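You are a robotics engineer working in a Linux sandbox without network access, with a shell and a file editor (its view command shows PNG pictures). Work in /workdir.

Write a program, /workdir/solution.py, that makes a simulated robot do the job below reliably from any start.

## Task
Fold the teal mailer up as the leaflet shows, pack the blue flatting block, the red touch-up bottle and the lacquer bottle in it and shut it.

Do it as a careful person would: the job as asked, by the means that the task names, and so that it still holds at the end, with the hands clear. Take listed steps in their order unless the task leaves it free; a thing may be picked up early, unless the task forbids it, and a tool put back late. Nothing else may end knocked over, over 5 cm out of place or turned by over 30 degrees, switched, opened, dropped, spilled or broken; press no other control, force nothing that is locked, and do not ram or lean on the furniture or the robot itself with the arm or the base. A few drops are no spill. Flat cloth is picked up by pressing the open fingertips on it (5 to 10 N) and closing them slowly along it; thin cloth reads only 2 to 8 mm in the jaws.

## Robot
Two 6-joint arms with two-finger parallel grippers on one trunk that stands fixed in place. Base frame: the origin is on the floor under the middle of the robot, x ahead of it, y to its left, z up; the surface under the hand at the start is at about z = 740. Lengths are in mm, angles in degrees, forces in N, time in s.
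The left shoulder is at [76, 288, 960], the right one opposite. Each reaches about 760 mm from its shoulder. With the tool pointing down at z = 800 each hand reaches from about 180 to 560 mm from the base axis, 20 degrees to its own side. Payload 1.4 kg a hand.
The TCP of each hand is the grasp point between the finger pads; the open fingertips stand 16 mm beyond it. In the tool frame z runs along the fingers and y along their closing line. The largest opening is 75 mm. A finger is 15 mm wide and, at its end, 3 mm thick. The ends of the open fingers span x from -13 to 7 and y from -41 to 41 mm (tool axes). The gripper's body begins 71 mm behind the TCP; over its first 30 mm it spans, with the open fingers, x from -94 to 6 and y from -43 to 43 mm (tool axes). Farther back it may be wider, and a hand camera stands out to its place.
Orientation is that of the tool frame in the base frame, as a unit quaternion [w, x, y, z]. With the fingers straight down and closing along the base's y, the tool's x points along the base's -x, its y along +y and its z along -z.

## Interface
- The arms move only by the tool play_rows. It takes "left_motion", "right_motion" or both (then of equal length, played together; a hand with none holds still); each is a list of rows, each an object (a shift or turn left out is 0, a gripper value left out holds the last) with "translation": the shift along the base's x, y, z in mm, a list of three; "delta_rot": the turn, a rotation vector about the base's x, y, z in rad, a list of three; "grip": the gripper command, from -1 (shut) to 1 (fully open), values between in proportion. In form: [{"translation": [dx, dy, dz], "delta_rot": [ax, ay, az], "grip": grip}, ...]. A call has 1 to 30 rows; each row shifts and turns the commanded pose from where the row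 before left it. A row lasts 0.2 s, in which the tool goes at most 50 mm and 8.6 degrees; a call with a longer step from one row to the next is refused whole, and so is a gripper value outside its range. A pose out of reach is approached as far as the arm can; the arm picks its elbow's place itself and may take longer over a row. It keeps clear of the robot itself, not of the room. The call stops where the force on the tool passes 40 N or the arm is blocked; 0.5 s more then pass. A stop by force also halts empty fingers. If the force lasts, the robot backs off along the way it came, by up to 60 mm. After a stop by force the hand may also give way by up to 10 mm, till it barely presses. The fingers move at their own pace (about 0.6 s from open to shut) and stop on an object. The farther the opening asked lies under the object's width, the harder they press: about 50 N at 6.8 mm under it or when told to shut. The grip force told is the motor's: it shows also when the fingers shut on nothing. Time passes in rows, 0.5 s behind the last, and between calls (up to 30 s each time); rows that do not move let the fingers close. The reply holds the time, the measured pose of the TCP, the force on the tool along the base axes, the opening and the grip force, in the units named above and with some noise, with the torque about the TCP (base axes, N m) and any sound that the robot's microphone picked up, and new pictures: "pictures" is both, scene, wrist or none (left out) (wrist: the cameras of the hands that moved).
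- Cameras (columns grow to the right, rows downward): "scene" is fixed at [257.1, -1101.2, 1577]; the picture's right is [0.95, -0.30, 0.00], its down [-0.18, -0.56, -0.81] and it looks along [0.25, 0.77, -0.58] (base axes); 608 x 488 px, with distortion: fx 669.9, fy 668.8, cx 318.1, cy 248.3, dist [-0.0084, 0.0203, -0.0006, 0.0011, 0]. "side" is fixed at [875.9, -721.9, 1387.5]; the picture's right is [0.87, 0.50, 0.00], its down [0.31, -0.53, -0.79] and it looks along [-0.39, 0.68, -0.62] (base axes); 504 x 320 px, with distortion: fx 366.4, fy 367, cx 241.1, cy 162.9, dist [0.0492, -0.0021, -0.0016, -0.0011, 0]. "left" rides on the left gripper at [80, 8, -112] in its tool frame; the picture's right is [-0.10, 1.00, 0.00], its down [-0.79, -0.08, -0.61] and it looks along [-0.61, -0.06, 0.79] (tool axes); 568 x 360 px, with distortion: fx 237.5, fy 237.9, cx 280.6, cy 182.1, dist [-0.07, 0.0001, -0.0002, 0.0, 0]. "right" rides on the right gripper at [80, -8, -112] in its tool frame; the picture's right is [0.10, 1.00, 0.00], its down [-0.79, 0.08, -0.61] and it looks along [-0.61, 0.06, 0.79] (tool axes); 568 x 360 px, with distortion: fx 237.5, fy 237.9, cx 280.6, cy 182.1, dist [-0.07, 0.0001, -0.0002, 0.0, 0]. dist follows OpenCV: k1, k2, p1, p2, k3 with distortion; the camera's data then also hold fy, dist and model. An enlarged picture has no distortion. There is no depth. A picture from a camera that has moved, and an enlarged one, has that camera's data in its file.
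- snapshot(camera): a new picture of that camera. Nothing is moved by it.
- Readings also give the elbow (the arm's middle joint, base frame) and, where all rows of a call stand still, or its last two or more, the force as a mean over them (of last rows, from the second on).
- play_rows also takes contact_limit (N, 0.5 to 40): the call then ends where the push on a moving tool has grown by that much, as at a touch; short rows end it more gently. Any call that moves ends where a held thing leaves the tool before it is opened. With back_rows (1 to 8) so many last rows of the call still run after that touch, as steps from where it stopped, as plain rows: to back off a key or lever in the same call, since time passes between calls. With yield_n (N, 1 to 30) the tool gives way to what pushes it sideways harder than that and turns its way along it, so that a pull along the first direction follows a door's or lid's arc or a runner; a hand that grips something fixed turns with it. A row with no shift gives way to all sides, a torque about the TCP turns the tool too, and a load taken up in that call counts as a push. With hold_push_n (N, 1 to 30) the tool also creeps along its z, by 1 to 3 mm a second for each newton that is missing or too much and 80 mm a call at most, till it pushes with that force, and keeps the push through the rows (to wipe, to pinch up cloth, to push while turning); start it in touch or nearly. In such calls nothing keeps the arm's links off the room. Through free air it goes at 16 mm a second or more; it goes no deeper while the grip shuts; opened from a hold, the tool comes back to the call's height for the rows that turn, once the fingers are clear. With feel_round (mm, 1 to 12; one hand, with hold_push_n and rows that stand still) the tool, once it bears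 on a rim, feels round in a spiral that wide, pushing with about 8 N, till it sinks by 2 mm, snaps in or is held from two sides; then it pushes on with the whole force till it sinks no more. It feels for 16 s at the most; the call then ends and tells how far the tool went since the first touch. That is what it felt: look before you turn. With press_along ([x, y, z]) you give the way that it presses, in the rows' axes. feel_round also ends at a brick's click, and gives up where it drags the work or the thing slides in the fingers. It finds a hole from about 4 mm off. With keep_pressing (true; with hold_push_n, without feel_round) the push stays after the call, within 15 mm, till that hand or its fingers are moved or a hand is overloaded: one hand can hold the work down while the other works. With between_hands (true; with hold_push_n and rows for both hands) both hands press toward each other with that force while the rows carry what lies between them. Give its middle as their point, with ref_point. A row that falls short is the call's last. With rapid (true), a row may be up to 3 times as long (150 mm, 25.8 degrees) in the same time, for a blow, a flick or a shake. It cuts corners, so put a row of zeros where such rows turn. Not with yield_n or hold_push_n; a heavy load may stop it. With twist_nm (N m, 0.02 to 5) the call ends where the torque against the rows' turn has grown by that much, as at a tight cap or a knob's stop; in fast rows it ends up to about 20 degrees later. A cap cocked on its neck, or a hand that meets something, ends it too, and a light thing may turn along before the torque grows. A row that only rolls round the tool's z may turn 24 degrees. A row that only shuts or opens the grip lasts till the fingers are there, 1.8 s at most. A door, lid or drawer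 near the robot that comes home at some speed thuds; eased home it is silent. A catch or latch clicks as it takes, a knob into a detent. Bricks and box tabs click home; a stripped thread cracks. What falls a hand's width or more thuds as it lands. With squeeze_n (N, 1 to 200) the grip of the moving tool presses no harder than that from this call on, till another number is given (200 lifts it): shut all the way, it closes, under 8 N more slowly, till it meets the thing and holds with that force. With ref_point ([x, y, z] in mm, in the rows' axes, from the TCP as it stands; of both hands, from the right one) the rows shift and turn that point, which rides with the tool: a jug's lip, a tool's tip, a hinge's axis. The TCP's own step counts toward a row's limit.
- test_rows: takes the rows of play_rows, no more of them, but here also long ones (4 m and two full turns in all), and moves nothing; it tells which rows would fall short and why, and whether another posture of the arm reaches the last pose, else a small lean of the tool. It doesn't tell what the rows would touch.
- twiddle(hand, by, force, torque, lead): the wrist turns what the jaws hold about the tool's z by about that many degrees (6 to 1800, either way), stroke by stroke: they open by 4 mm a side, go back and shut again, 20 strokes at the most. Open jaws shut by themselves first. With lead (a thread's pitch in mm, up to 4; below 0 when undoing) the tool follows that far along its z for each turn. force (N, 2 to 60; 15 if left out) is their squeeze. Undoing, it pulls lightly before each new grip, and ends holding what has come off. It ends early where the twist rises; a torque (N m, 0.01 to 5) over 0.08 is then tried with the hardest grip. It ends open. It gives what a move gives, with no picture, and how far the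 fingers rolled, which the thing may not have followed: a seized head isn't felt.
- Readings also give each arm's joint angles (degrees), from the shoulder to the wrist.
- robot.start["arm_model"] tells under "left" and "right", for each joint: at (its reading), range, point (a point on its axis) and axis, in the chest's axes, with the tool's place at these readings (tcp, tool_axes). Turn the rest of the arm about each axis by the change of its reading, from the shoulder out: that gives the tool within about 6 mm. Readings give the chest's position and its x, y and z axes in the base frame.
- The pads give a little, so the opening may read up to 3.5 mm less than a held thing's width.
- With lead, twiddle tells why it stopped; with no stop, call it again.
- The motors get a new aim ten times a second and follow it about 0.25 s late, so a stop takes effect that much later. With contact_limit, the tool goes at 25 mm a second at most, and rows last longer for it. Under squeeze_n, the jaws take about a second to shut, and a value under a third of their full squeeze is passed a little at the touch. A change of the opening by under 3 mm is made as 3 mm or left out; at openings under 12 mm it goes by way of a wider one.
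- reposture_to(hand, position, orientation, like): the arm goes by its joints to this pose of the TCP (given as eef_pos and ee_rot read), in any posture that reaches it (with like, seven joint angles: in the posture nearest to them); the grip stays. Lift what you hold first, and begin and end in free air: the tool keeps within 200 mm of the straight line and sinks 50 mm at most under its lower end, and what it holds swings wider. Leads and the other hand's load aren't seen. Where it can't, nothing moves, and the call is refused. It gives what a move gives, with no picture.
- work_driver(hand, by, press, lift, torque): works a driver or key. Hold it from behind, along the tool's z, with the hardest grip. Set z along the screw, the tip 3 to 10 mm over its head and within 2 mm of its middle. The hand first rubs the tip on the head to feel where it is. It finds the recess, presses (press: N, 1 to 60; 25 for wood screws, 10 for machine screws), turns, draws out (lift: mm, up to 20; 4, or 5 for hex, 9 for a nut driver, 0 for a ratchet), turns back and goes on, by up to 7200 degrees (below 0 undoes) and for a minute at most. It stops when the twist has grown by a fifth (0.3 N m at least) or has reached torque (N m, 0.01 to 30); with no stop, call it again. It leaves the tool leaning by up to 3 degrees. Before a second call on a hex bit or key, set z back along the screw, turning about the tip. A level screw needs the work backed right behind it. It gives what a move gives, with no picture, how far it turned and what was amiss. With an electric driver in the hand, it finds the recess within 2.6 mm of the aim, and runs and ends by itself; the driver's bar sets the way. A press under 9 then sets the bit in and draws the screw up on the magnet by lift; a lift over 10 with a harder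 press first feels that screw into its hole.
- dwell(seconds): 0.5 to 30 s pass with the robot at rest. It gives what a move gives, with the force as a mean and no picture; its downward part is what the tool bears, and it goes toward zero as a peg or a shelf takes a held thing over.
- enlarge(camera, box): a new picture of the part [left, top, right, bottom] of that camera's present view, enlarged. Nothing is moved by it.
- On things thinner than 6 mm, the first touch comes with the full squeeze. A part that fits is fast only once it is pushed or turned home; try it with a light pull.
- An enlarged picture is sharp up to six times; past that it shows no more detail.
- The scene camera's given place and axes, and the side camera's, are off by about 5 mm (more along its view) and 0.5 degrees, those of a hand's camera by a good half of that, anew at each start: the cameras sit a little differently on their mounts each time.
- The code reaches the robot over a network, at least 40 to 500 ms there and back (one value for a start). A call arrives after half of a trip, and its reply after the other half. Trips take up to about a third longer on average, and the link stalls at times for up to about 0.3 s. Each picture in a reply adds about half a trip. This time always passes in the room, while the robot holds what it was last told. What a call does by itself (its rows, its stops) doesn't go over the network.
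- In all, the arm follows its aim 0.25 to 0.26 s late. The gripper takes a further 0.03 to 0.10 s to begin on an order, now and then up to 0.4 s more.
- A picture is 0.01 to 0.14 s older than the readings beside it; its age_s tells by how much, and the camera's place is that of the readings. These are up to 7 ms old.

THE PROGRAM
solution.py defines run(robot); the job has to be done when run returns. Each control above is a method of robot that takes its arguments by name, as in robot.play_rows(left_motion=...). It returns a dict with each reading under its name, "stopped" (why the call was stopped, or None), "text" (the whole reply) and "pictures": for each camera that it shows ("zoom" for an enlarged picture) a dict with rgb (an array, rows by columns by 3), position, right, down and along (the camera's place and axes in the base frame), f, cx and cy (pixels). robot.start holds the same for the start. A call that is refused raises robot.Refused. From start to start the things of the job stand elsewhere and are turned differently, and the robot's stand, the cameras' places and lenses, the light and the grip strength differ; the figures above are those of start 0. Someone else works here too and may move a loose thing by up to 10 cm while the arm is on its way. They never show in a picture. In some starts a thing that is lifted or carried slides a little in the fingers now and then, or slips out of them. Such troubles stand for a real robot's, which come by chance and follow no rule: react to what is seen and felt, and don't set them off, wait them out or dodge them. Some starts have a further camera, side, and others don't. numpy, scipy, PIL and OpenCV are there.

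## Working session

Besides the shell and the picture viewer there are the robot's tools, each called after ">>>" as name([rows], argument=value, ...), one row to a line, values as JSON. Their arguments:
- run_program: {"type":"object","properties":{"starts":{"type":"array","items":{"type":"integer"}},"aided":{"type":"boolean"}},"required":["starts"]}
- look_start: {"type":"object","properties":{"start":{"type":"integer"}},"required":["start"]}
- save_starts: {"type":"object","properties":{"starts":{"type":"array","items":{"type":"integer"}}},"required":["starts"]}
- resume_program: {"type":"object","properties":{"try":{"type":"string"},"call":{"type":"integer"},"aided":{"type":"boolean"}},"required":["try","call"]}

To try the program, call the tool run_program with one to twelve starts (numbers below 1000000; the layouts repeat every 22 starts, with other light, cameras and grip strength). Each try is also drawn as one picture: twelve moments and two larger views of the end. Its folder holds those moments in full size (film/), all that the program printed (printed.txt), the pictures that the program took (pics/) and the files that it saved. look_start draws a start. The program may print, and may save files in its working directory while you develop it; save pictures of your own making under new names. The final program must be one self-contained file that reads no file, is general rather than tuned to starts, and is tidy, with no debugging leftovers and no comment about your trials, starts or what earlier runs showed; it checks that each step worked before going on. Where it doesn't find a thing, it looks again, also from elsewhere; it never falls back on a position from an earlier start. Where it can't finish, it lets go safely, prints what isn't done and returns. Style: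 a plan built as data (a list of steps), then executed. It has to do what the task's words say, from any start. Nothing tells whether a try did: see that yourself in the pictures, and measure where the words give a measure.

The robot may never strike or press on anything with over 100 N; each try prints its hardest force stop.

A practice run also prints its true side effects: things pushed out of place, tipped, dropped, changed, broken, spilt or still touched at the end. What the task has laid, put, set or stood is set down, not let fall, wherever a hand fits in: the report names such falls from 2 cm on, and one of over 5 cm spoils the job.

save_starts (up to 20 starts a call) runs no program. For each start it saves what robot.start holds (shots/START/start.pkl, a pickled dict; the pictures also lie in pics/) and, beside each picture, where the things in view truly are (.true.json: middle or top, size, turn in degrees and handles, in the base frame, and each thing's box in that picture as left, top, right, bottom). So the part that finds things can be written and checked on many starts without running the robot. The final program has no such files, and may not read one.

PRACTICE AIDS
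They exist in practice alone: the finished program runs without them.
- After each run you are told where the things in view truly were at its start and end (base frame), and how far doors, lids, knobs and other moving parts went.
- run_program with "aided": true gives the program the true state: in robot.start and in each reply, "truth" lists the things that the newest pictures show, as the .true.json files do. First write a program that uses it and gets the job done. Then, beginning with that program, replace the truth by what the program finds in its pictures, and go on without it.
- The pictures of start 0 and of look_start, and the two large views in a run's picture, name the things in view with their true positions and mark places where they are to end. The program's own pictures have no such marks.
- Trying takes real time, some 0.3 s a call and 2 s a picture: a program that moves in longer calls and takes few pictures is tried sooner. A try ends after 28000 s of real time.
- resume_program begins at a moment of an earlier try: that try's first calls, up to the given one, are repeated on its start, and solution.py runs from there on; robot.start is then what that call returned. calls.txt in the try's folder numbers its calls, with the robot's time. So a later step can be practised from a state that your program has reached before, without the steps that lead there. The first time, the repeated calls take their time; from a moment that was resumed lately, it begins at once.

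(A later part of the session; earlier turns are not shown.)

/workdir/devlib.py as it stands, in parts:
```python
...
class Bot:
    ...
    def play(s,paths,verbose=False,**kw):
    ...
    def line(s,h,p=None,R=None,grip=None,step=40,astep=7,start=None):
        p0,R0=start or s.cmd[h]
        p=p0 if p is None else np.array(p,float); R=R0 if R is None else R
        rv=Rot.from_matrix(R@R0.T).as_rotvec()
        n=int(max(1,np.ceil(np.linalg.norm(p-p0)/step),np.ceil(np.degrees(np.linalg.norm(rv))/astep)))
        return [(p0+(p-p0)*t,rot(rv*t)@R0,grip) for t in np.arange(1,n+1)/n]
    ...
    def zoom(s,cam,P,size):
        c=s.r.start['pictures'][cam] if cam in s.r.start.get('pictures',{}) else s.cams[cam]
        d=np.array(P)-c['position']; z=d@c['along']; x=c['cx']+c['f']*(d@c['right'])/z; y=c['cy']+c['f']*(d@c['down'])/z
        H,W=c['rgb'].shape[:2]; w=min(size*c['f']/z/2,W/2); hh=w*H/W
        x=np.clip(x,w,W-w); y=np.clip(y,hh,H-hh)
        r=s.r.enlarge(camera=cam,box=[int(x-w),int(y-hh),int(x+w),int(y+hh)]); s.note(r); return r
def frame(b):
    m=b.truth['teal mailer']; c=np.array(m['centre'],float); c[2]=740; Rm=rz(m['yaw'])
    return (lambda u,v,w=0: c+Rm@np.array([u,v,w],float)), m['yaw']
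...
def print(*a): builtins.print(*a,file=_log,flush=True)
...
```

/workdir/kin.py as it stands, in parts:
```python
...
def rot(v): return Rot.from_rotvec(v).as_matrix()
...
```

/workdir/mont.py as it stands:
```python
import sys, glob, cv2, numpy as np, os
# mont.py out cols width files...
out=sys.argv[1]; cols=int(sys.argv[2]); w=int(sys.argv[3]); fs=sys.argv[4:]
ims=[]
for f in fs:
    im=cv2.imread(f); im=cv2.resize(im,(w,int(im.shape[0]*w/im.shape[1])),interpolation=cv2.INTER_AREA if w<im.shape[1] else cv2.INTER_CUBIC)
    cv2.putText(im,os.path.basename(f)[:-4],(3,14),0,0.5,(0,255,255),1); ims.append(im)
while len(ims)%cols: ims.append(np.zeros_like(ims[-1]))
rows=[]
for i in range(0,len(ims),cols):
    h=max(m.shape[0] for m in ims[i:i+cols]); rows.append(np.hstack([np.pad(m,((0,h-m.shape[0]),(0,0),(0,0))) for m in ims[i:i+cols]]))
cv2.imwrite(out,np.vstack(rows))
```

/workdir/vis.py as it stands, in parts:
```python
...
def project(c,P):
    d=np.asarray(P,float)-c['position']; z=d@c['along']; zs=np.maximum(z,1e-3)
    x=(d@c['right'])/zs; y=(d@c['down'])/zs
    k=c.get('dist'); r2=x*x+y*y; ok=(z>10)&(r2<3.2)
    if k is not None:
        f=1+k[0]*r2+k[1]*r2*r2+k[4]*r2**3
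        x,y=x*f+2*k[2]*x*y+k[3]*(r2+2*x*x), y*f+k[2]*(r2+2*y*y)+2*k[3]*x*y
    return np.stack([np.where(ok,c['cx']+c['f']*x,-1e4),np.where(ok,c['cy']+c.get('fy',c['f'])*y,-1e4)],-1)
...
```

View /workdir/tmp/m.png

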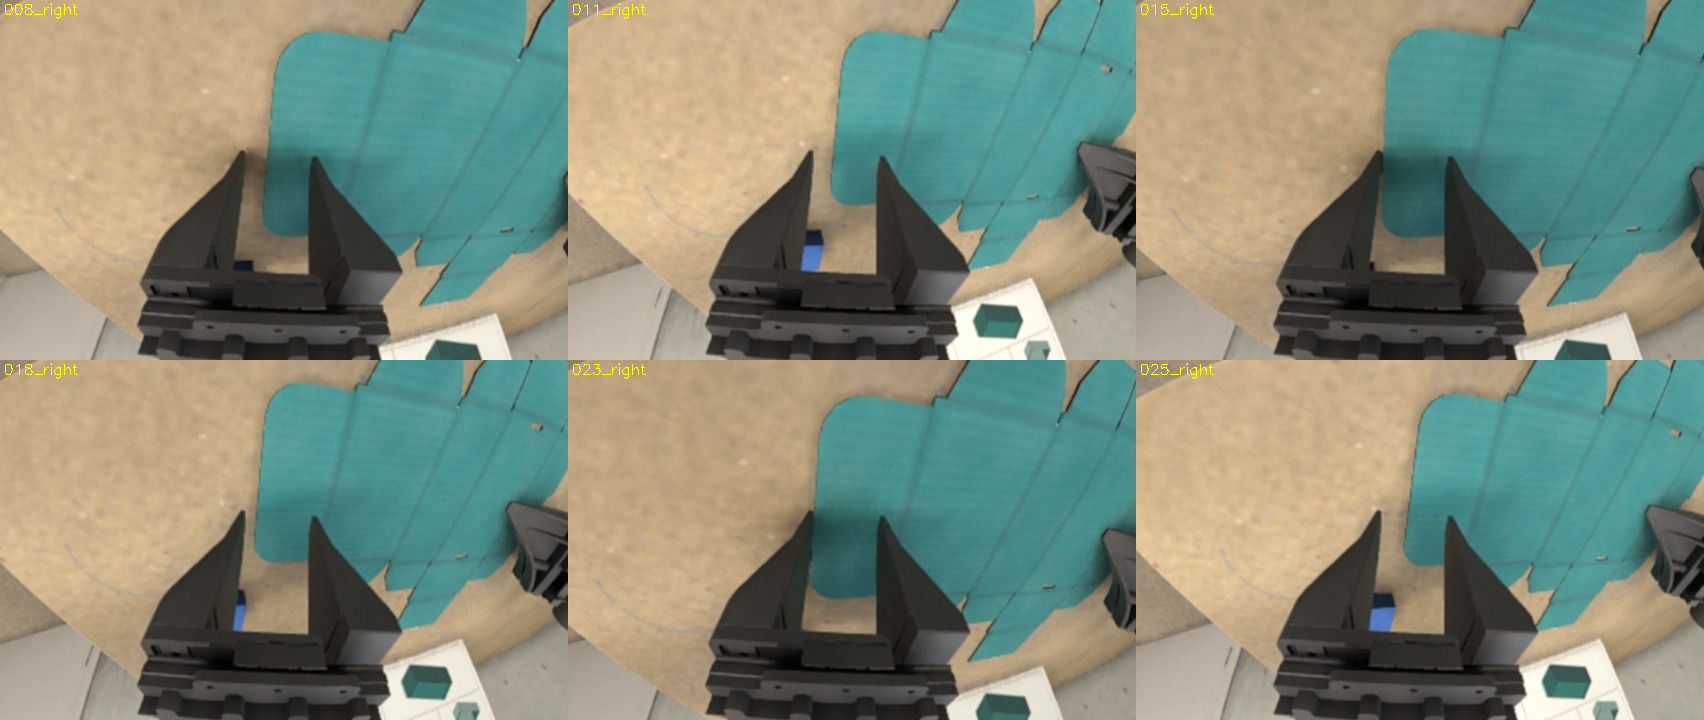

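```bash
cd /workdir && cat vis.py kin.py dry.py; ls tmp; python - <<'E'
import json
print(json.dumps(json.load(open('shots/8/pics/000_scene.true.json')))[:2500])
E
```

```text
import numpy as np, cv2
def project(c,P):
    d=np.asarray(P,float)-c['position']; z=d@c['along']; zs=np.maximum(z,1e-3)
    x=(d@c['right'])/zs; y=(d@c['down'])/zs
    k=c.get('dist'); r2=x*x+y*y; ok=(z>10)&(r2<3.2)
    if k is not None:
        f=1+k[0]*r2+k[1]*r2*r2+k[4]*r2**3
        x,y=x*f+2*k[2]*x*y+k[3]*(r2+2*x*x), y*f+k[2]*(r2+2*y*y)+2*k[3]*x*y
    return np.stack([np.where(ok,c['cx']+c['f']*x,-1e4),np.where(ok,c['cy']+c.get('fy',c['f'])*y,-1e4)],-1)
def ortho(c,z=741,x0=100,x1=1000,y0=-700,y1=700,s=2.0):
    X,Y=np.meshgrid(np.arange(x1,x0,-s),np.arange(y1,y0,-s),indexing='ij')
    uv=project(c,np.stack([X,Y,np.full_like(X,z)],-1)).astype(np.float32)
    return cv2.remap(c['rgb'],uv[...,0],uv[...,1],cv2.INTER_LINEAR)
import numpy as np
from scipy.spatial.transform import Rotation as Rot
def rot(v): return Rot.from_rotvec(v).as_matrix()
def axrot(a, t):
    x,y,z=a; c,s=np.cos(t),np.sin(t); C=1-c
    return np.array([[c+x*x*C,x*y*C-z*s,x*z*C+y*s],[y*x*C+z*s,c+y*y*C,y*z*C-x*s],[z*x*C-y*s,z*y*C+x*s,c+z*z*C]])
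class Chain:
    def __init__(s, m, chest=(0,0,960)):
        k=[0,1,3,4,5,6]
        s.q0=np.radians(np.array(m['at'])[k]); s.rng=np.radians(np.array(m['range'])[k])
        s.pt=np.array(m['point'])[k]+chest; a=np.array(m['axis'])[k]; s.ax=a/np.linalg.norm(a,axis=1)[:,None]
        s.tcp=np.array(m['tcp'])+chest; s.R0=Rot.from_matrix(np.array(m['tool_axes']).T).as_matrix()
    def fk(s,q,full=False):
        R=np.eye(3); t=np.zeros(3); P=[];A=[]
        for i in range(6):
            P.append(R@s.pt[i]+t); A.append(R@s.ax[i])
            Ri=axrot(s.ax[i],q[i]-s.q0[i]); t=R@(s.pt[i]-Ri@s.pt[i])+t; R=R@Ri
        p=R@s.tcp+t; Rt=R@s.R0
        return (p,Rt,np.array(P),np.array(A)) if full else (p,Rt)
    def ik(s,p,R,q=None,n=60):
        q=s.q0.copy() if q is None else q.copy()
        for _ in range(n):
            pc,Rc,P,A=s.fk(q,True)
            e=np.r_[p-pc,200*Rot.from_matrix(R@Rc.T).as_rotvec()]
            if np.linalg.norm(e)<0.05: break
            J=np.vstack([np.cross(A,pc-P).T,200*A.T])
            dq=J.T@np.linalg.solve(J@J.T+25*np.eye(6),e)
            m=np.abs(dq).max()
            if m>0.4: dq*=0.4/m
            q=np.clip(q+dq,s.rng[:,0],s.rng[:,1])
        return q,np.linalg.norm(e)
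    def margin(s,q): return np.degrees(np.minimum(q-s.rng[:,0],s.rng[:,1]-q))

import pickle, sys, numpy as np, os, json
from kin import *
from scipy.spatial.transform import Rotation as Rot
class Dry:
    def __init__(s,n):
        s.start=pickle.load(open(f'/workdir/shots/{n}/start.pkl','rb'))
        s.start['truth']=[t for c in('scene','left','right','side') for t in json.load(open(f'/workdir/shots/{n}/pics/000_{c}.true.json'))['things']]
        s.c={h:Chain(s.start['arm_model'][h]) for h in('left','right')}; s.q={h:s.c[h].q0 for h in s.c}; s.P={h:s.c[h].fk(s.q[h]) for h in s.c}; s.n=0
    def rep(s):
        r=dict(s.start); r['text']=''
        for h in s.c:
            r[h+'_eef_pos']=s.P[h][0]; q=Rot.from_matrix(s.P[h][1]).as_quat(); r[h+'_ee_rot']=[q[3],*q[:3]]
        return r
    def play_rows(s,**k):
        s.n+=1
        for h in s.c:
            for i,w in enumerate(k.get(h+'_motion',[])):
                p,R=s.P[h]; s.P[h]=(p+w.get('translation',0),rot(w.get('delta_rot',[0,0,0]))@R)
                s.q[h],e=s.c[h].ik(*s.P[h],s.q[h])
                if e>1: print('call',s.n,h,'row',i,'short',round(e),np.round(s.P[h][0]),np.round(np.degrees(s.q[h])))
        return s.rep()
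    def __getattr__(s,n): return lambda **k: s.rep()
os.makedirs(f'/workdir/tmp/dry_start{sys.argv[1]}',exist_ok=True); src=open('/workdir/solution.py').read(); os.chdir(f'/workdir/tmp/dry_start{sys.argv[1]}')
g={}; exec(src,g); g['run'](Dry(int(sys.argv[1])))
all1.png
all2.png
dry_start0
dry_start11
dry_start14
dry_start18
dry_start8
l
leaf.png
leaf.py
m.png
{"time_s": 0.0, "things": [{"name": "teal mailer", "centre": [442.0, 18.0, 741.0], "size": [171.0, 98.0, 3.0], "yaw": 162.0, "tilt": 0, "foot_top_z": [740.0, 743.0], "box": [145, 247, 281, 321]}, {"name": "blue flatting block", "centre": [456.0, -307.0, 750.0], "size": [60.0, 38.0, 20.0], "yaw": -114.0, "tilt": 0, "foot_top_z": [740.0, 760.0], "box": [354, 390, 405, 450]}, {"name": "teal mailer inside", "top": [440.0, 15.0, 743.0], "size": [127.0, 71.0], "yaw": 162.0}, {"name": "red touch-up bottle", "centre": [403.0, 218.0, 760.0], "size": [32.0, 32.0, 40.0], "yaw": 129.0, "tilt": 0, "foot_top_z": [740.0, 780.0], "box": [109, 203, 132, 233]}, {"name": "lacquer bottle", "centre": [560.0, 326.0, 760.0], "size": [32.0, 32.0, 40.0], "yaw": -149.0, "tilt": 0, "foot_top_z": [740.0, 780.0]}, {"name": "teal mailer right lid wing", "centre": [298.0, -103.0, 741.0], "handles": [[272.0, -104.0, 741.0]], "moves": "turns", "axis": [0.31, 0.95, 0.0], "pivot": [321.0, -110.0, 741.0], "now": 0.0, "shut_open": [90.0, 0.0], "box": [137, 352, 191, 406]}, {"name": "teal mailer right back ear", "centre": [318.0, -25.0, 741.0], "handles": [[304.0, -16.0, 741.0]], "moves": "turns", "axis": [0.31, 0.95, 0.0], "pivot": [338.0, -34.0, 741.0], "now": 0.0, "shut_open": [90.0, 0.0], "box": [126, 320, 170, 357]}, {"name": "teal mailer right front ear", "centre": [368.0, 127.0, 741.0], "handles": [[352.0, 128.0, 741.0]], "moves": "turns", "axis":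 [0.31, 0.95, 0.0], "pivot": [389.0, 122.0, 741.0], "now": -0.0, "shut_open": [90.0, 0.0], "box": [110, 247, 147, 279]}, {"name": "teal mailer lid", "centre": [391.0, -135.0, 741.0], "moves": "turns", "axis": [-0.95, 0.31, 0.0], "pivot": [406.0, -90.0, 741.0], "now": -0.0, "shut_open": [90.0, 0.0], "box": [176, 321, 315, 410]}, {"name": "teal mailer back wall", "centre": [416.0, -59.0, 741.0], "moves": "turns", "axis": [-0.95, 0.31, 0.0], "pivot": [426.0, -28.0, 741.0], "now": -0.0, "shut_open": [90.0, 0.0], "box": [159, 289, 295, 354]}, {"name": "teal mailer tuck flap", "centre": [367.0, -207.0, 741.0], "handles": [[360.0, -227.0, 741.0]], "moves": "turns", "axis": [-0.95, 0.31, 0.0], "pivot": [376.0, -180.0, 741.0], "now": -0.0, "shut_open": [90.0, 0.0], "box": [197, 373, 323, 444]}, {"name": "teal mailer right wall top", "centre": [295.0, 67.0, 741.0], "moves": "turns", "axis": [0.31, 0.95, 0.0], "pivot": [299.0, 66.0, 741.0], "now": -0.0, "shut_open": [90.0, 0.0], "box": [94, 286, 106, 332]}, {"name": "teal mailer right outer wall", "centre
```

```bash
cd /workdir
cat > e.py <<'E'
def run(robot):
    b=Bot(robot); M,yaw=frame(b)
    b.play({'left':b.line('left',[250,330,980]),'right':b.line('right',[200,-480,980])})
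    for u,v in ((-130,170),(130,170),(-130,-40),(130,-40),(0,220),(0,-80)):
        b.zoom('scene',M(u,v),260)
    r=robot.enlarge(camera='right',box=[200,110,360,211]); r=robot.enlarge(camera='right',box=[170,130,265,190])
E
cat devlib.py e.py > solution.py
```

```text
(no output)
```

>>> run_program(starts=[0], aided=true)

```text
start 0: the program ran to its end; ended at 7 s after 9 calls; force stops 0; side effects: none; picture: runs/023_start0/film.png
truly, at the start (base frame, mm): teal mailer middle [500.0, -141.0, 741.0], turned -15.0 degrees; blue flatting block middle [496.0, -311.0, 750.0], turned -150.0 degrees; teal mailer inside top [501.0, -137.0, 743.0], turned -15.0 degrees; red touch-up bottle middle [708.0, 124.0, 760.0], turned 0.0 degrees; lacquer bottle middle [380.0, 35.0, 760.0], turned -9.0 degrees; teal mailer left front ear middle [379.0, -191.0, 741.0], turned to -0.0 degrees (shut 90.0, open 0.0); teal mailer left wall top middle [351.0, -101.0, 741.0], turned to -0.0 degrees (shut 90.0, open 0.0); teal mailer left outer wall middle [386.0, -110.0, 741.0], turned to -0.0 degrees (shut 90.0, open 0.0); teal mailer left inner wall middle [318.0, -92.0, 741.0], turned to -0.0 degrees (shut 90.0, open 0.0); teal mailer left lid wing middle [447.0, 40.0, 741.0], turned to 0.0 degrees (shut 90.0, open 0.0); teal mailer front wall middle [479.0, -219.0, 741.0], turned to 0.0 degrees (shut 90.0, open 0.0); teal mailer left back ear middle [421.0, -37.0, 741.0], turned to 0.0 degrees (shut 90.0, open 0.0); teal mailer lid middle [542.0, 15.0, 741.0], turned to -0.0 degrees (shut 90.0, open 0.0); teal mailer tuck flap middle [562.0, 88.0, 741.0], turned to -0.0 degrees (shut 90.0, open 0.0); teal mailer back wall middle [522.0, -62.0,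 741.0], turned to -0.0 degrees (shut 90.0, open 0.0); teal mailer right front ear middle [580.0, -245.0, 741.0], turned to -0.0 degrees (shut 90.0, open 0.0)
truly, at the end (base frame, mm): teal mailer middle [500.0, -141.0, 741.0], turned -15.0 degrees; blue flatting block middle [496.0, -311.0, 750.0], turned -150.0 degrees; teal mailer inside top [501.0, -137.0, 743.0], turned -15.0 degrees; red touch-up bottle middle [708.0, 124.0, 760.0], turned 0.0 degrees; lacquer bottle middle [380.0, 35.0, 760.0], turned -9.0 degrees; teal mailer left front ear middle [379.0, -191.0, 741.0], turned to -0.0 degrees (shut 90.0, open 0.0); teal mailer left lid wing middle [447.0, 40.0, 741.0], turned to 0.0 degrees (shut 90.0, open 0.0); teal mailer front wall middle [479.0, -219.0, 741.0], turned to 0.0 degrees (shut 90.0, open 0.0)
truly, parts that move: teal mailer left front ear turns from 90 (shut) to 0 (open) degrees: -0 at the start, -0 to -0 on the way, -0 at the end; teal mailer left wall top turns from 90 (shut) to 0 (open) degrees: -0 at the start, -0 to -0 on the way, -0 at the end; teal mailer left outer wall turns from 90 (shut) to 0 (open) degrees: -0 at the start, -0 to -0 on the way, -0 at the end; teal mailer left inner wall turns from 90 (shut) to 0 (open) degrees: -0 at the start, -0 to -0 on the way, -0 at the end; teal mailer left lid wing turns from 90 (shut) to 0 (open) degrees: 0 at the start, 0 to 0 on the way, 0 at the end; teal mailer front wall turns from 90 (shut) to 0 (open) degrees: 0 at the start, 0 to 0 on the way, 0 at the end; teal mailer left back ear turns from 90 (shut) to 0 (open) degrees: 0 at the start, 0 to 0 on the way, 0 at the end; teal mailer lid turns from 90 (shut) to 0 (open) degrees: -0 at the start, -0 to -0 on the way, -0 at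 the end
```

```bash
cd /workdir && ls runs/023*/pics; cat runs/023*/log.txt; cat runs/023*/pics/002*.json | head -c 900
```

```text
000_left.json
000_left.png
000_right.json
000_right.png
000_scene.json
000_scene.png
000_side.json
000_side.png
002_zoom.json
002_zoom.png
003_zoom.json
003_zoom.png
004_zoom.json
004_zoom.png
005_zoom.json
005_zoom.png
006_zoom.json
006_zoom.png
007_zoom.json
007_zoom.png
009_zoom.json
009_zoom.png
010_zoom.json
010_zoom.png
{"position": [257.1, -1101.2, 1577.0], "right": [0.9527, -0.3039, 0.0], "down": [-0.1777, -0.5571, -0.8112], "along": [0.2465, 0.7728, -0.5848], "f": 3305.8, "cx": 766.2, "cy": 234.6, "age_s": 0.054}
```

```bash
cd /workdir && cat > tmp/outl.py <<'E'
import sys; sys.path.insert(0,'/workdir')
from vis import *; import json,glob
from kin import rot
d='runs/023_start0/pics/'
c0=np.array([500,-141,743.]); R=rot([0,0,np.radians(-15)])
s=0.4; U,V=np.meshgrid(np.arange(-240,240,s),np.arange(285,-135,-s)); P=np.stack([U,V,0*U],-1)@R.T+c0
acc=np.zeros(U.shape+(3,)); w=np.zeros(U.shape)
for i in range(2,8):
    c={k:np.array(v) for k,v in json.load(open(d+f'00{i}_zoom.json')).items()}; im=cv2.imread(d+f'00{i}_zoom.png')
    uv=project(c,P).astype(np.float32); m=(uv[...,0]>0)&(uv[...,1]>0)&(uv[...,0]<im.shape[1]-1)&(uv[...,1]<im.shape[0]-1)
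    acc+=cv2.remap(im,uv[...,0],uv[...,1],1)*m[...,None]; w+=m
o=(acc/np.maximum(w,1)[...,None]).astype(np.uint8)
for u in range(-200,240,50): cv2.line(o,(int((u+240)/s),0),(int((u+240)/s),15),(0,0,255)); cv2.putText(o,str(u),(int((u+240)/s),28),0,.45,(0,0,255))
for v in range(-100,280,50): cv2.line(o,(0,int((285-v)/s)),(15,int((285-v)/s)),(0,0,255)); cv2.putText(o,str(v),(18,int((285-v)/s)),0,.45,(0,0,255))
cv2.imwrite('tmp/m.png',o)
E
python tmp/outl.py; python mont.py tmp/m2.png 2 568 runs/023_start0/pics/009_zoom.png runs/023_start0/pics/010_zoom.png
```

```text
(no output)
```

View /workdir/tmp/m.png

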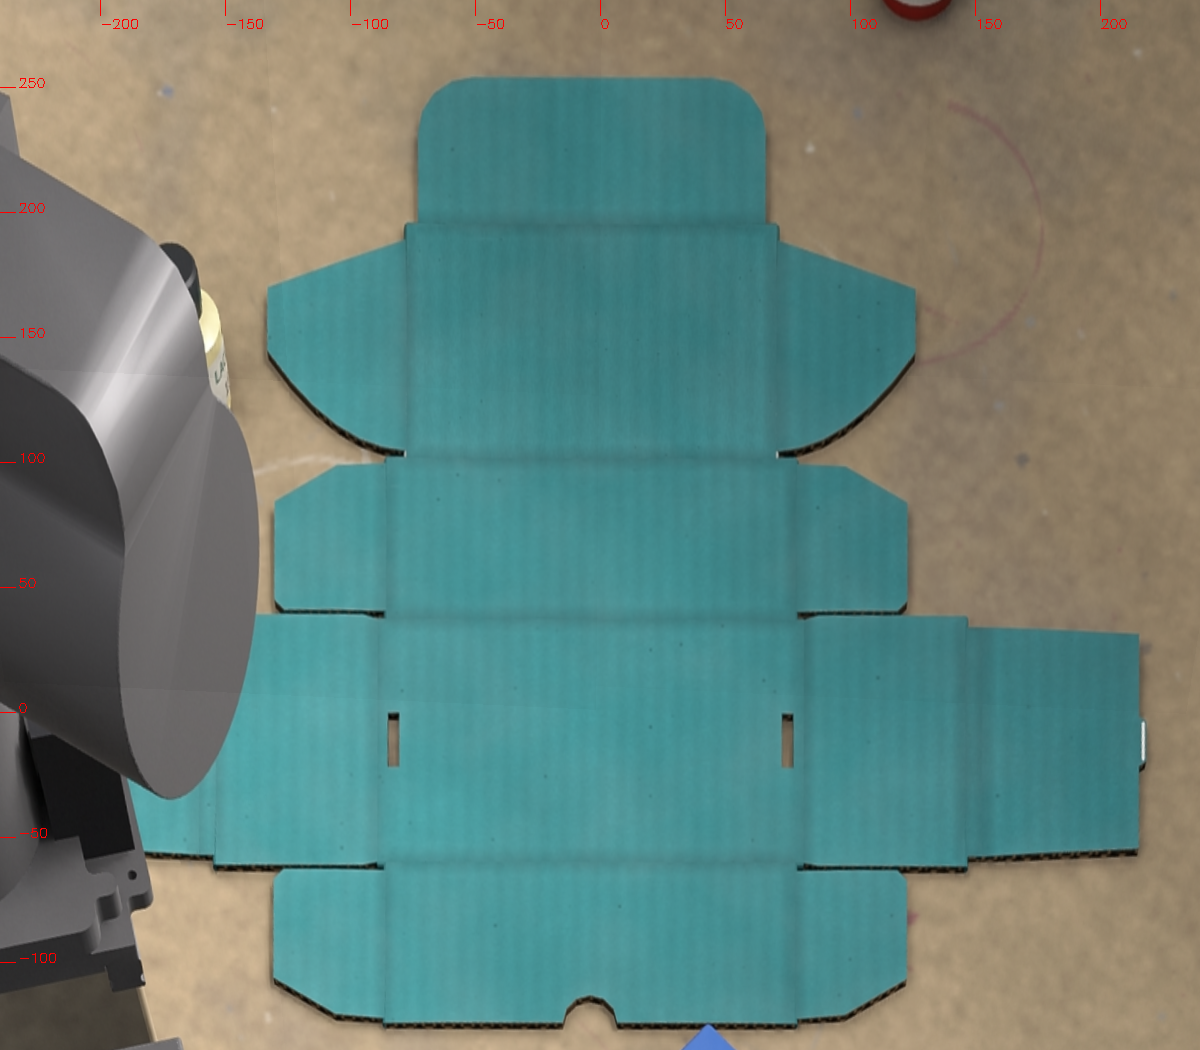

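View /workdir/tmp/m2.png

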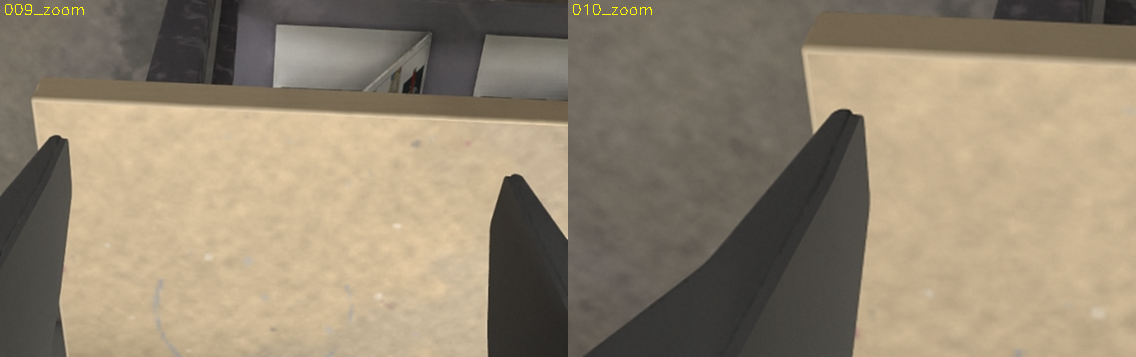

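```bash
cd /workdir
python mont.py tmp/m.png 5 380 $(for i in $(seq 0 19); do echo shots/$i/pics/000_scene.png; done)
```

```text
(no output)
```

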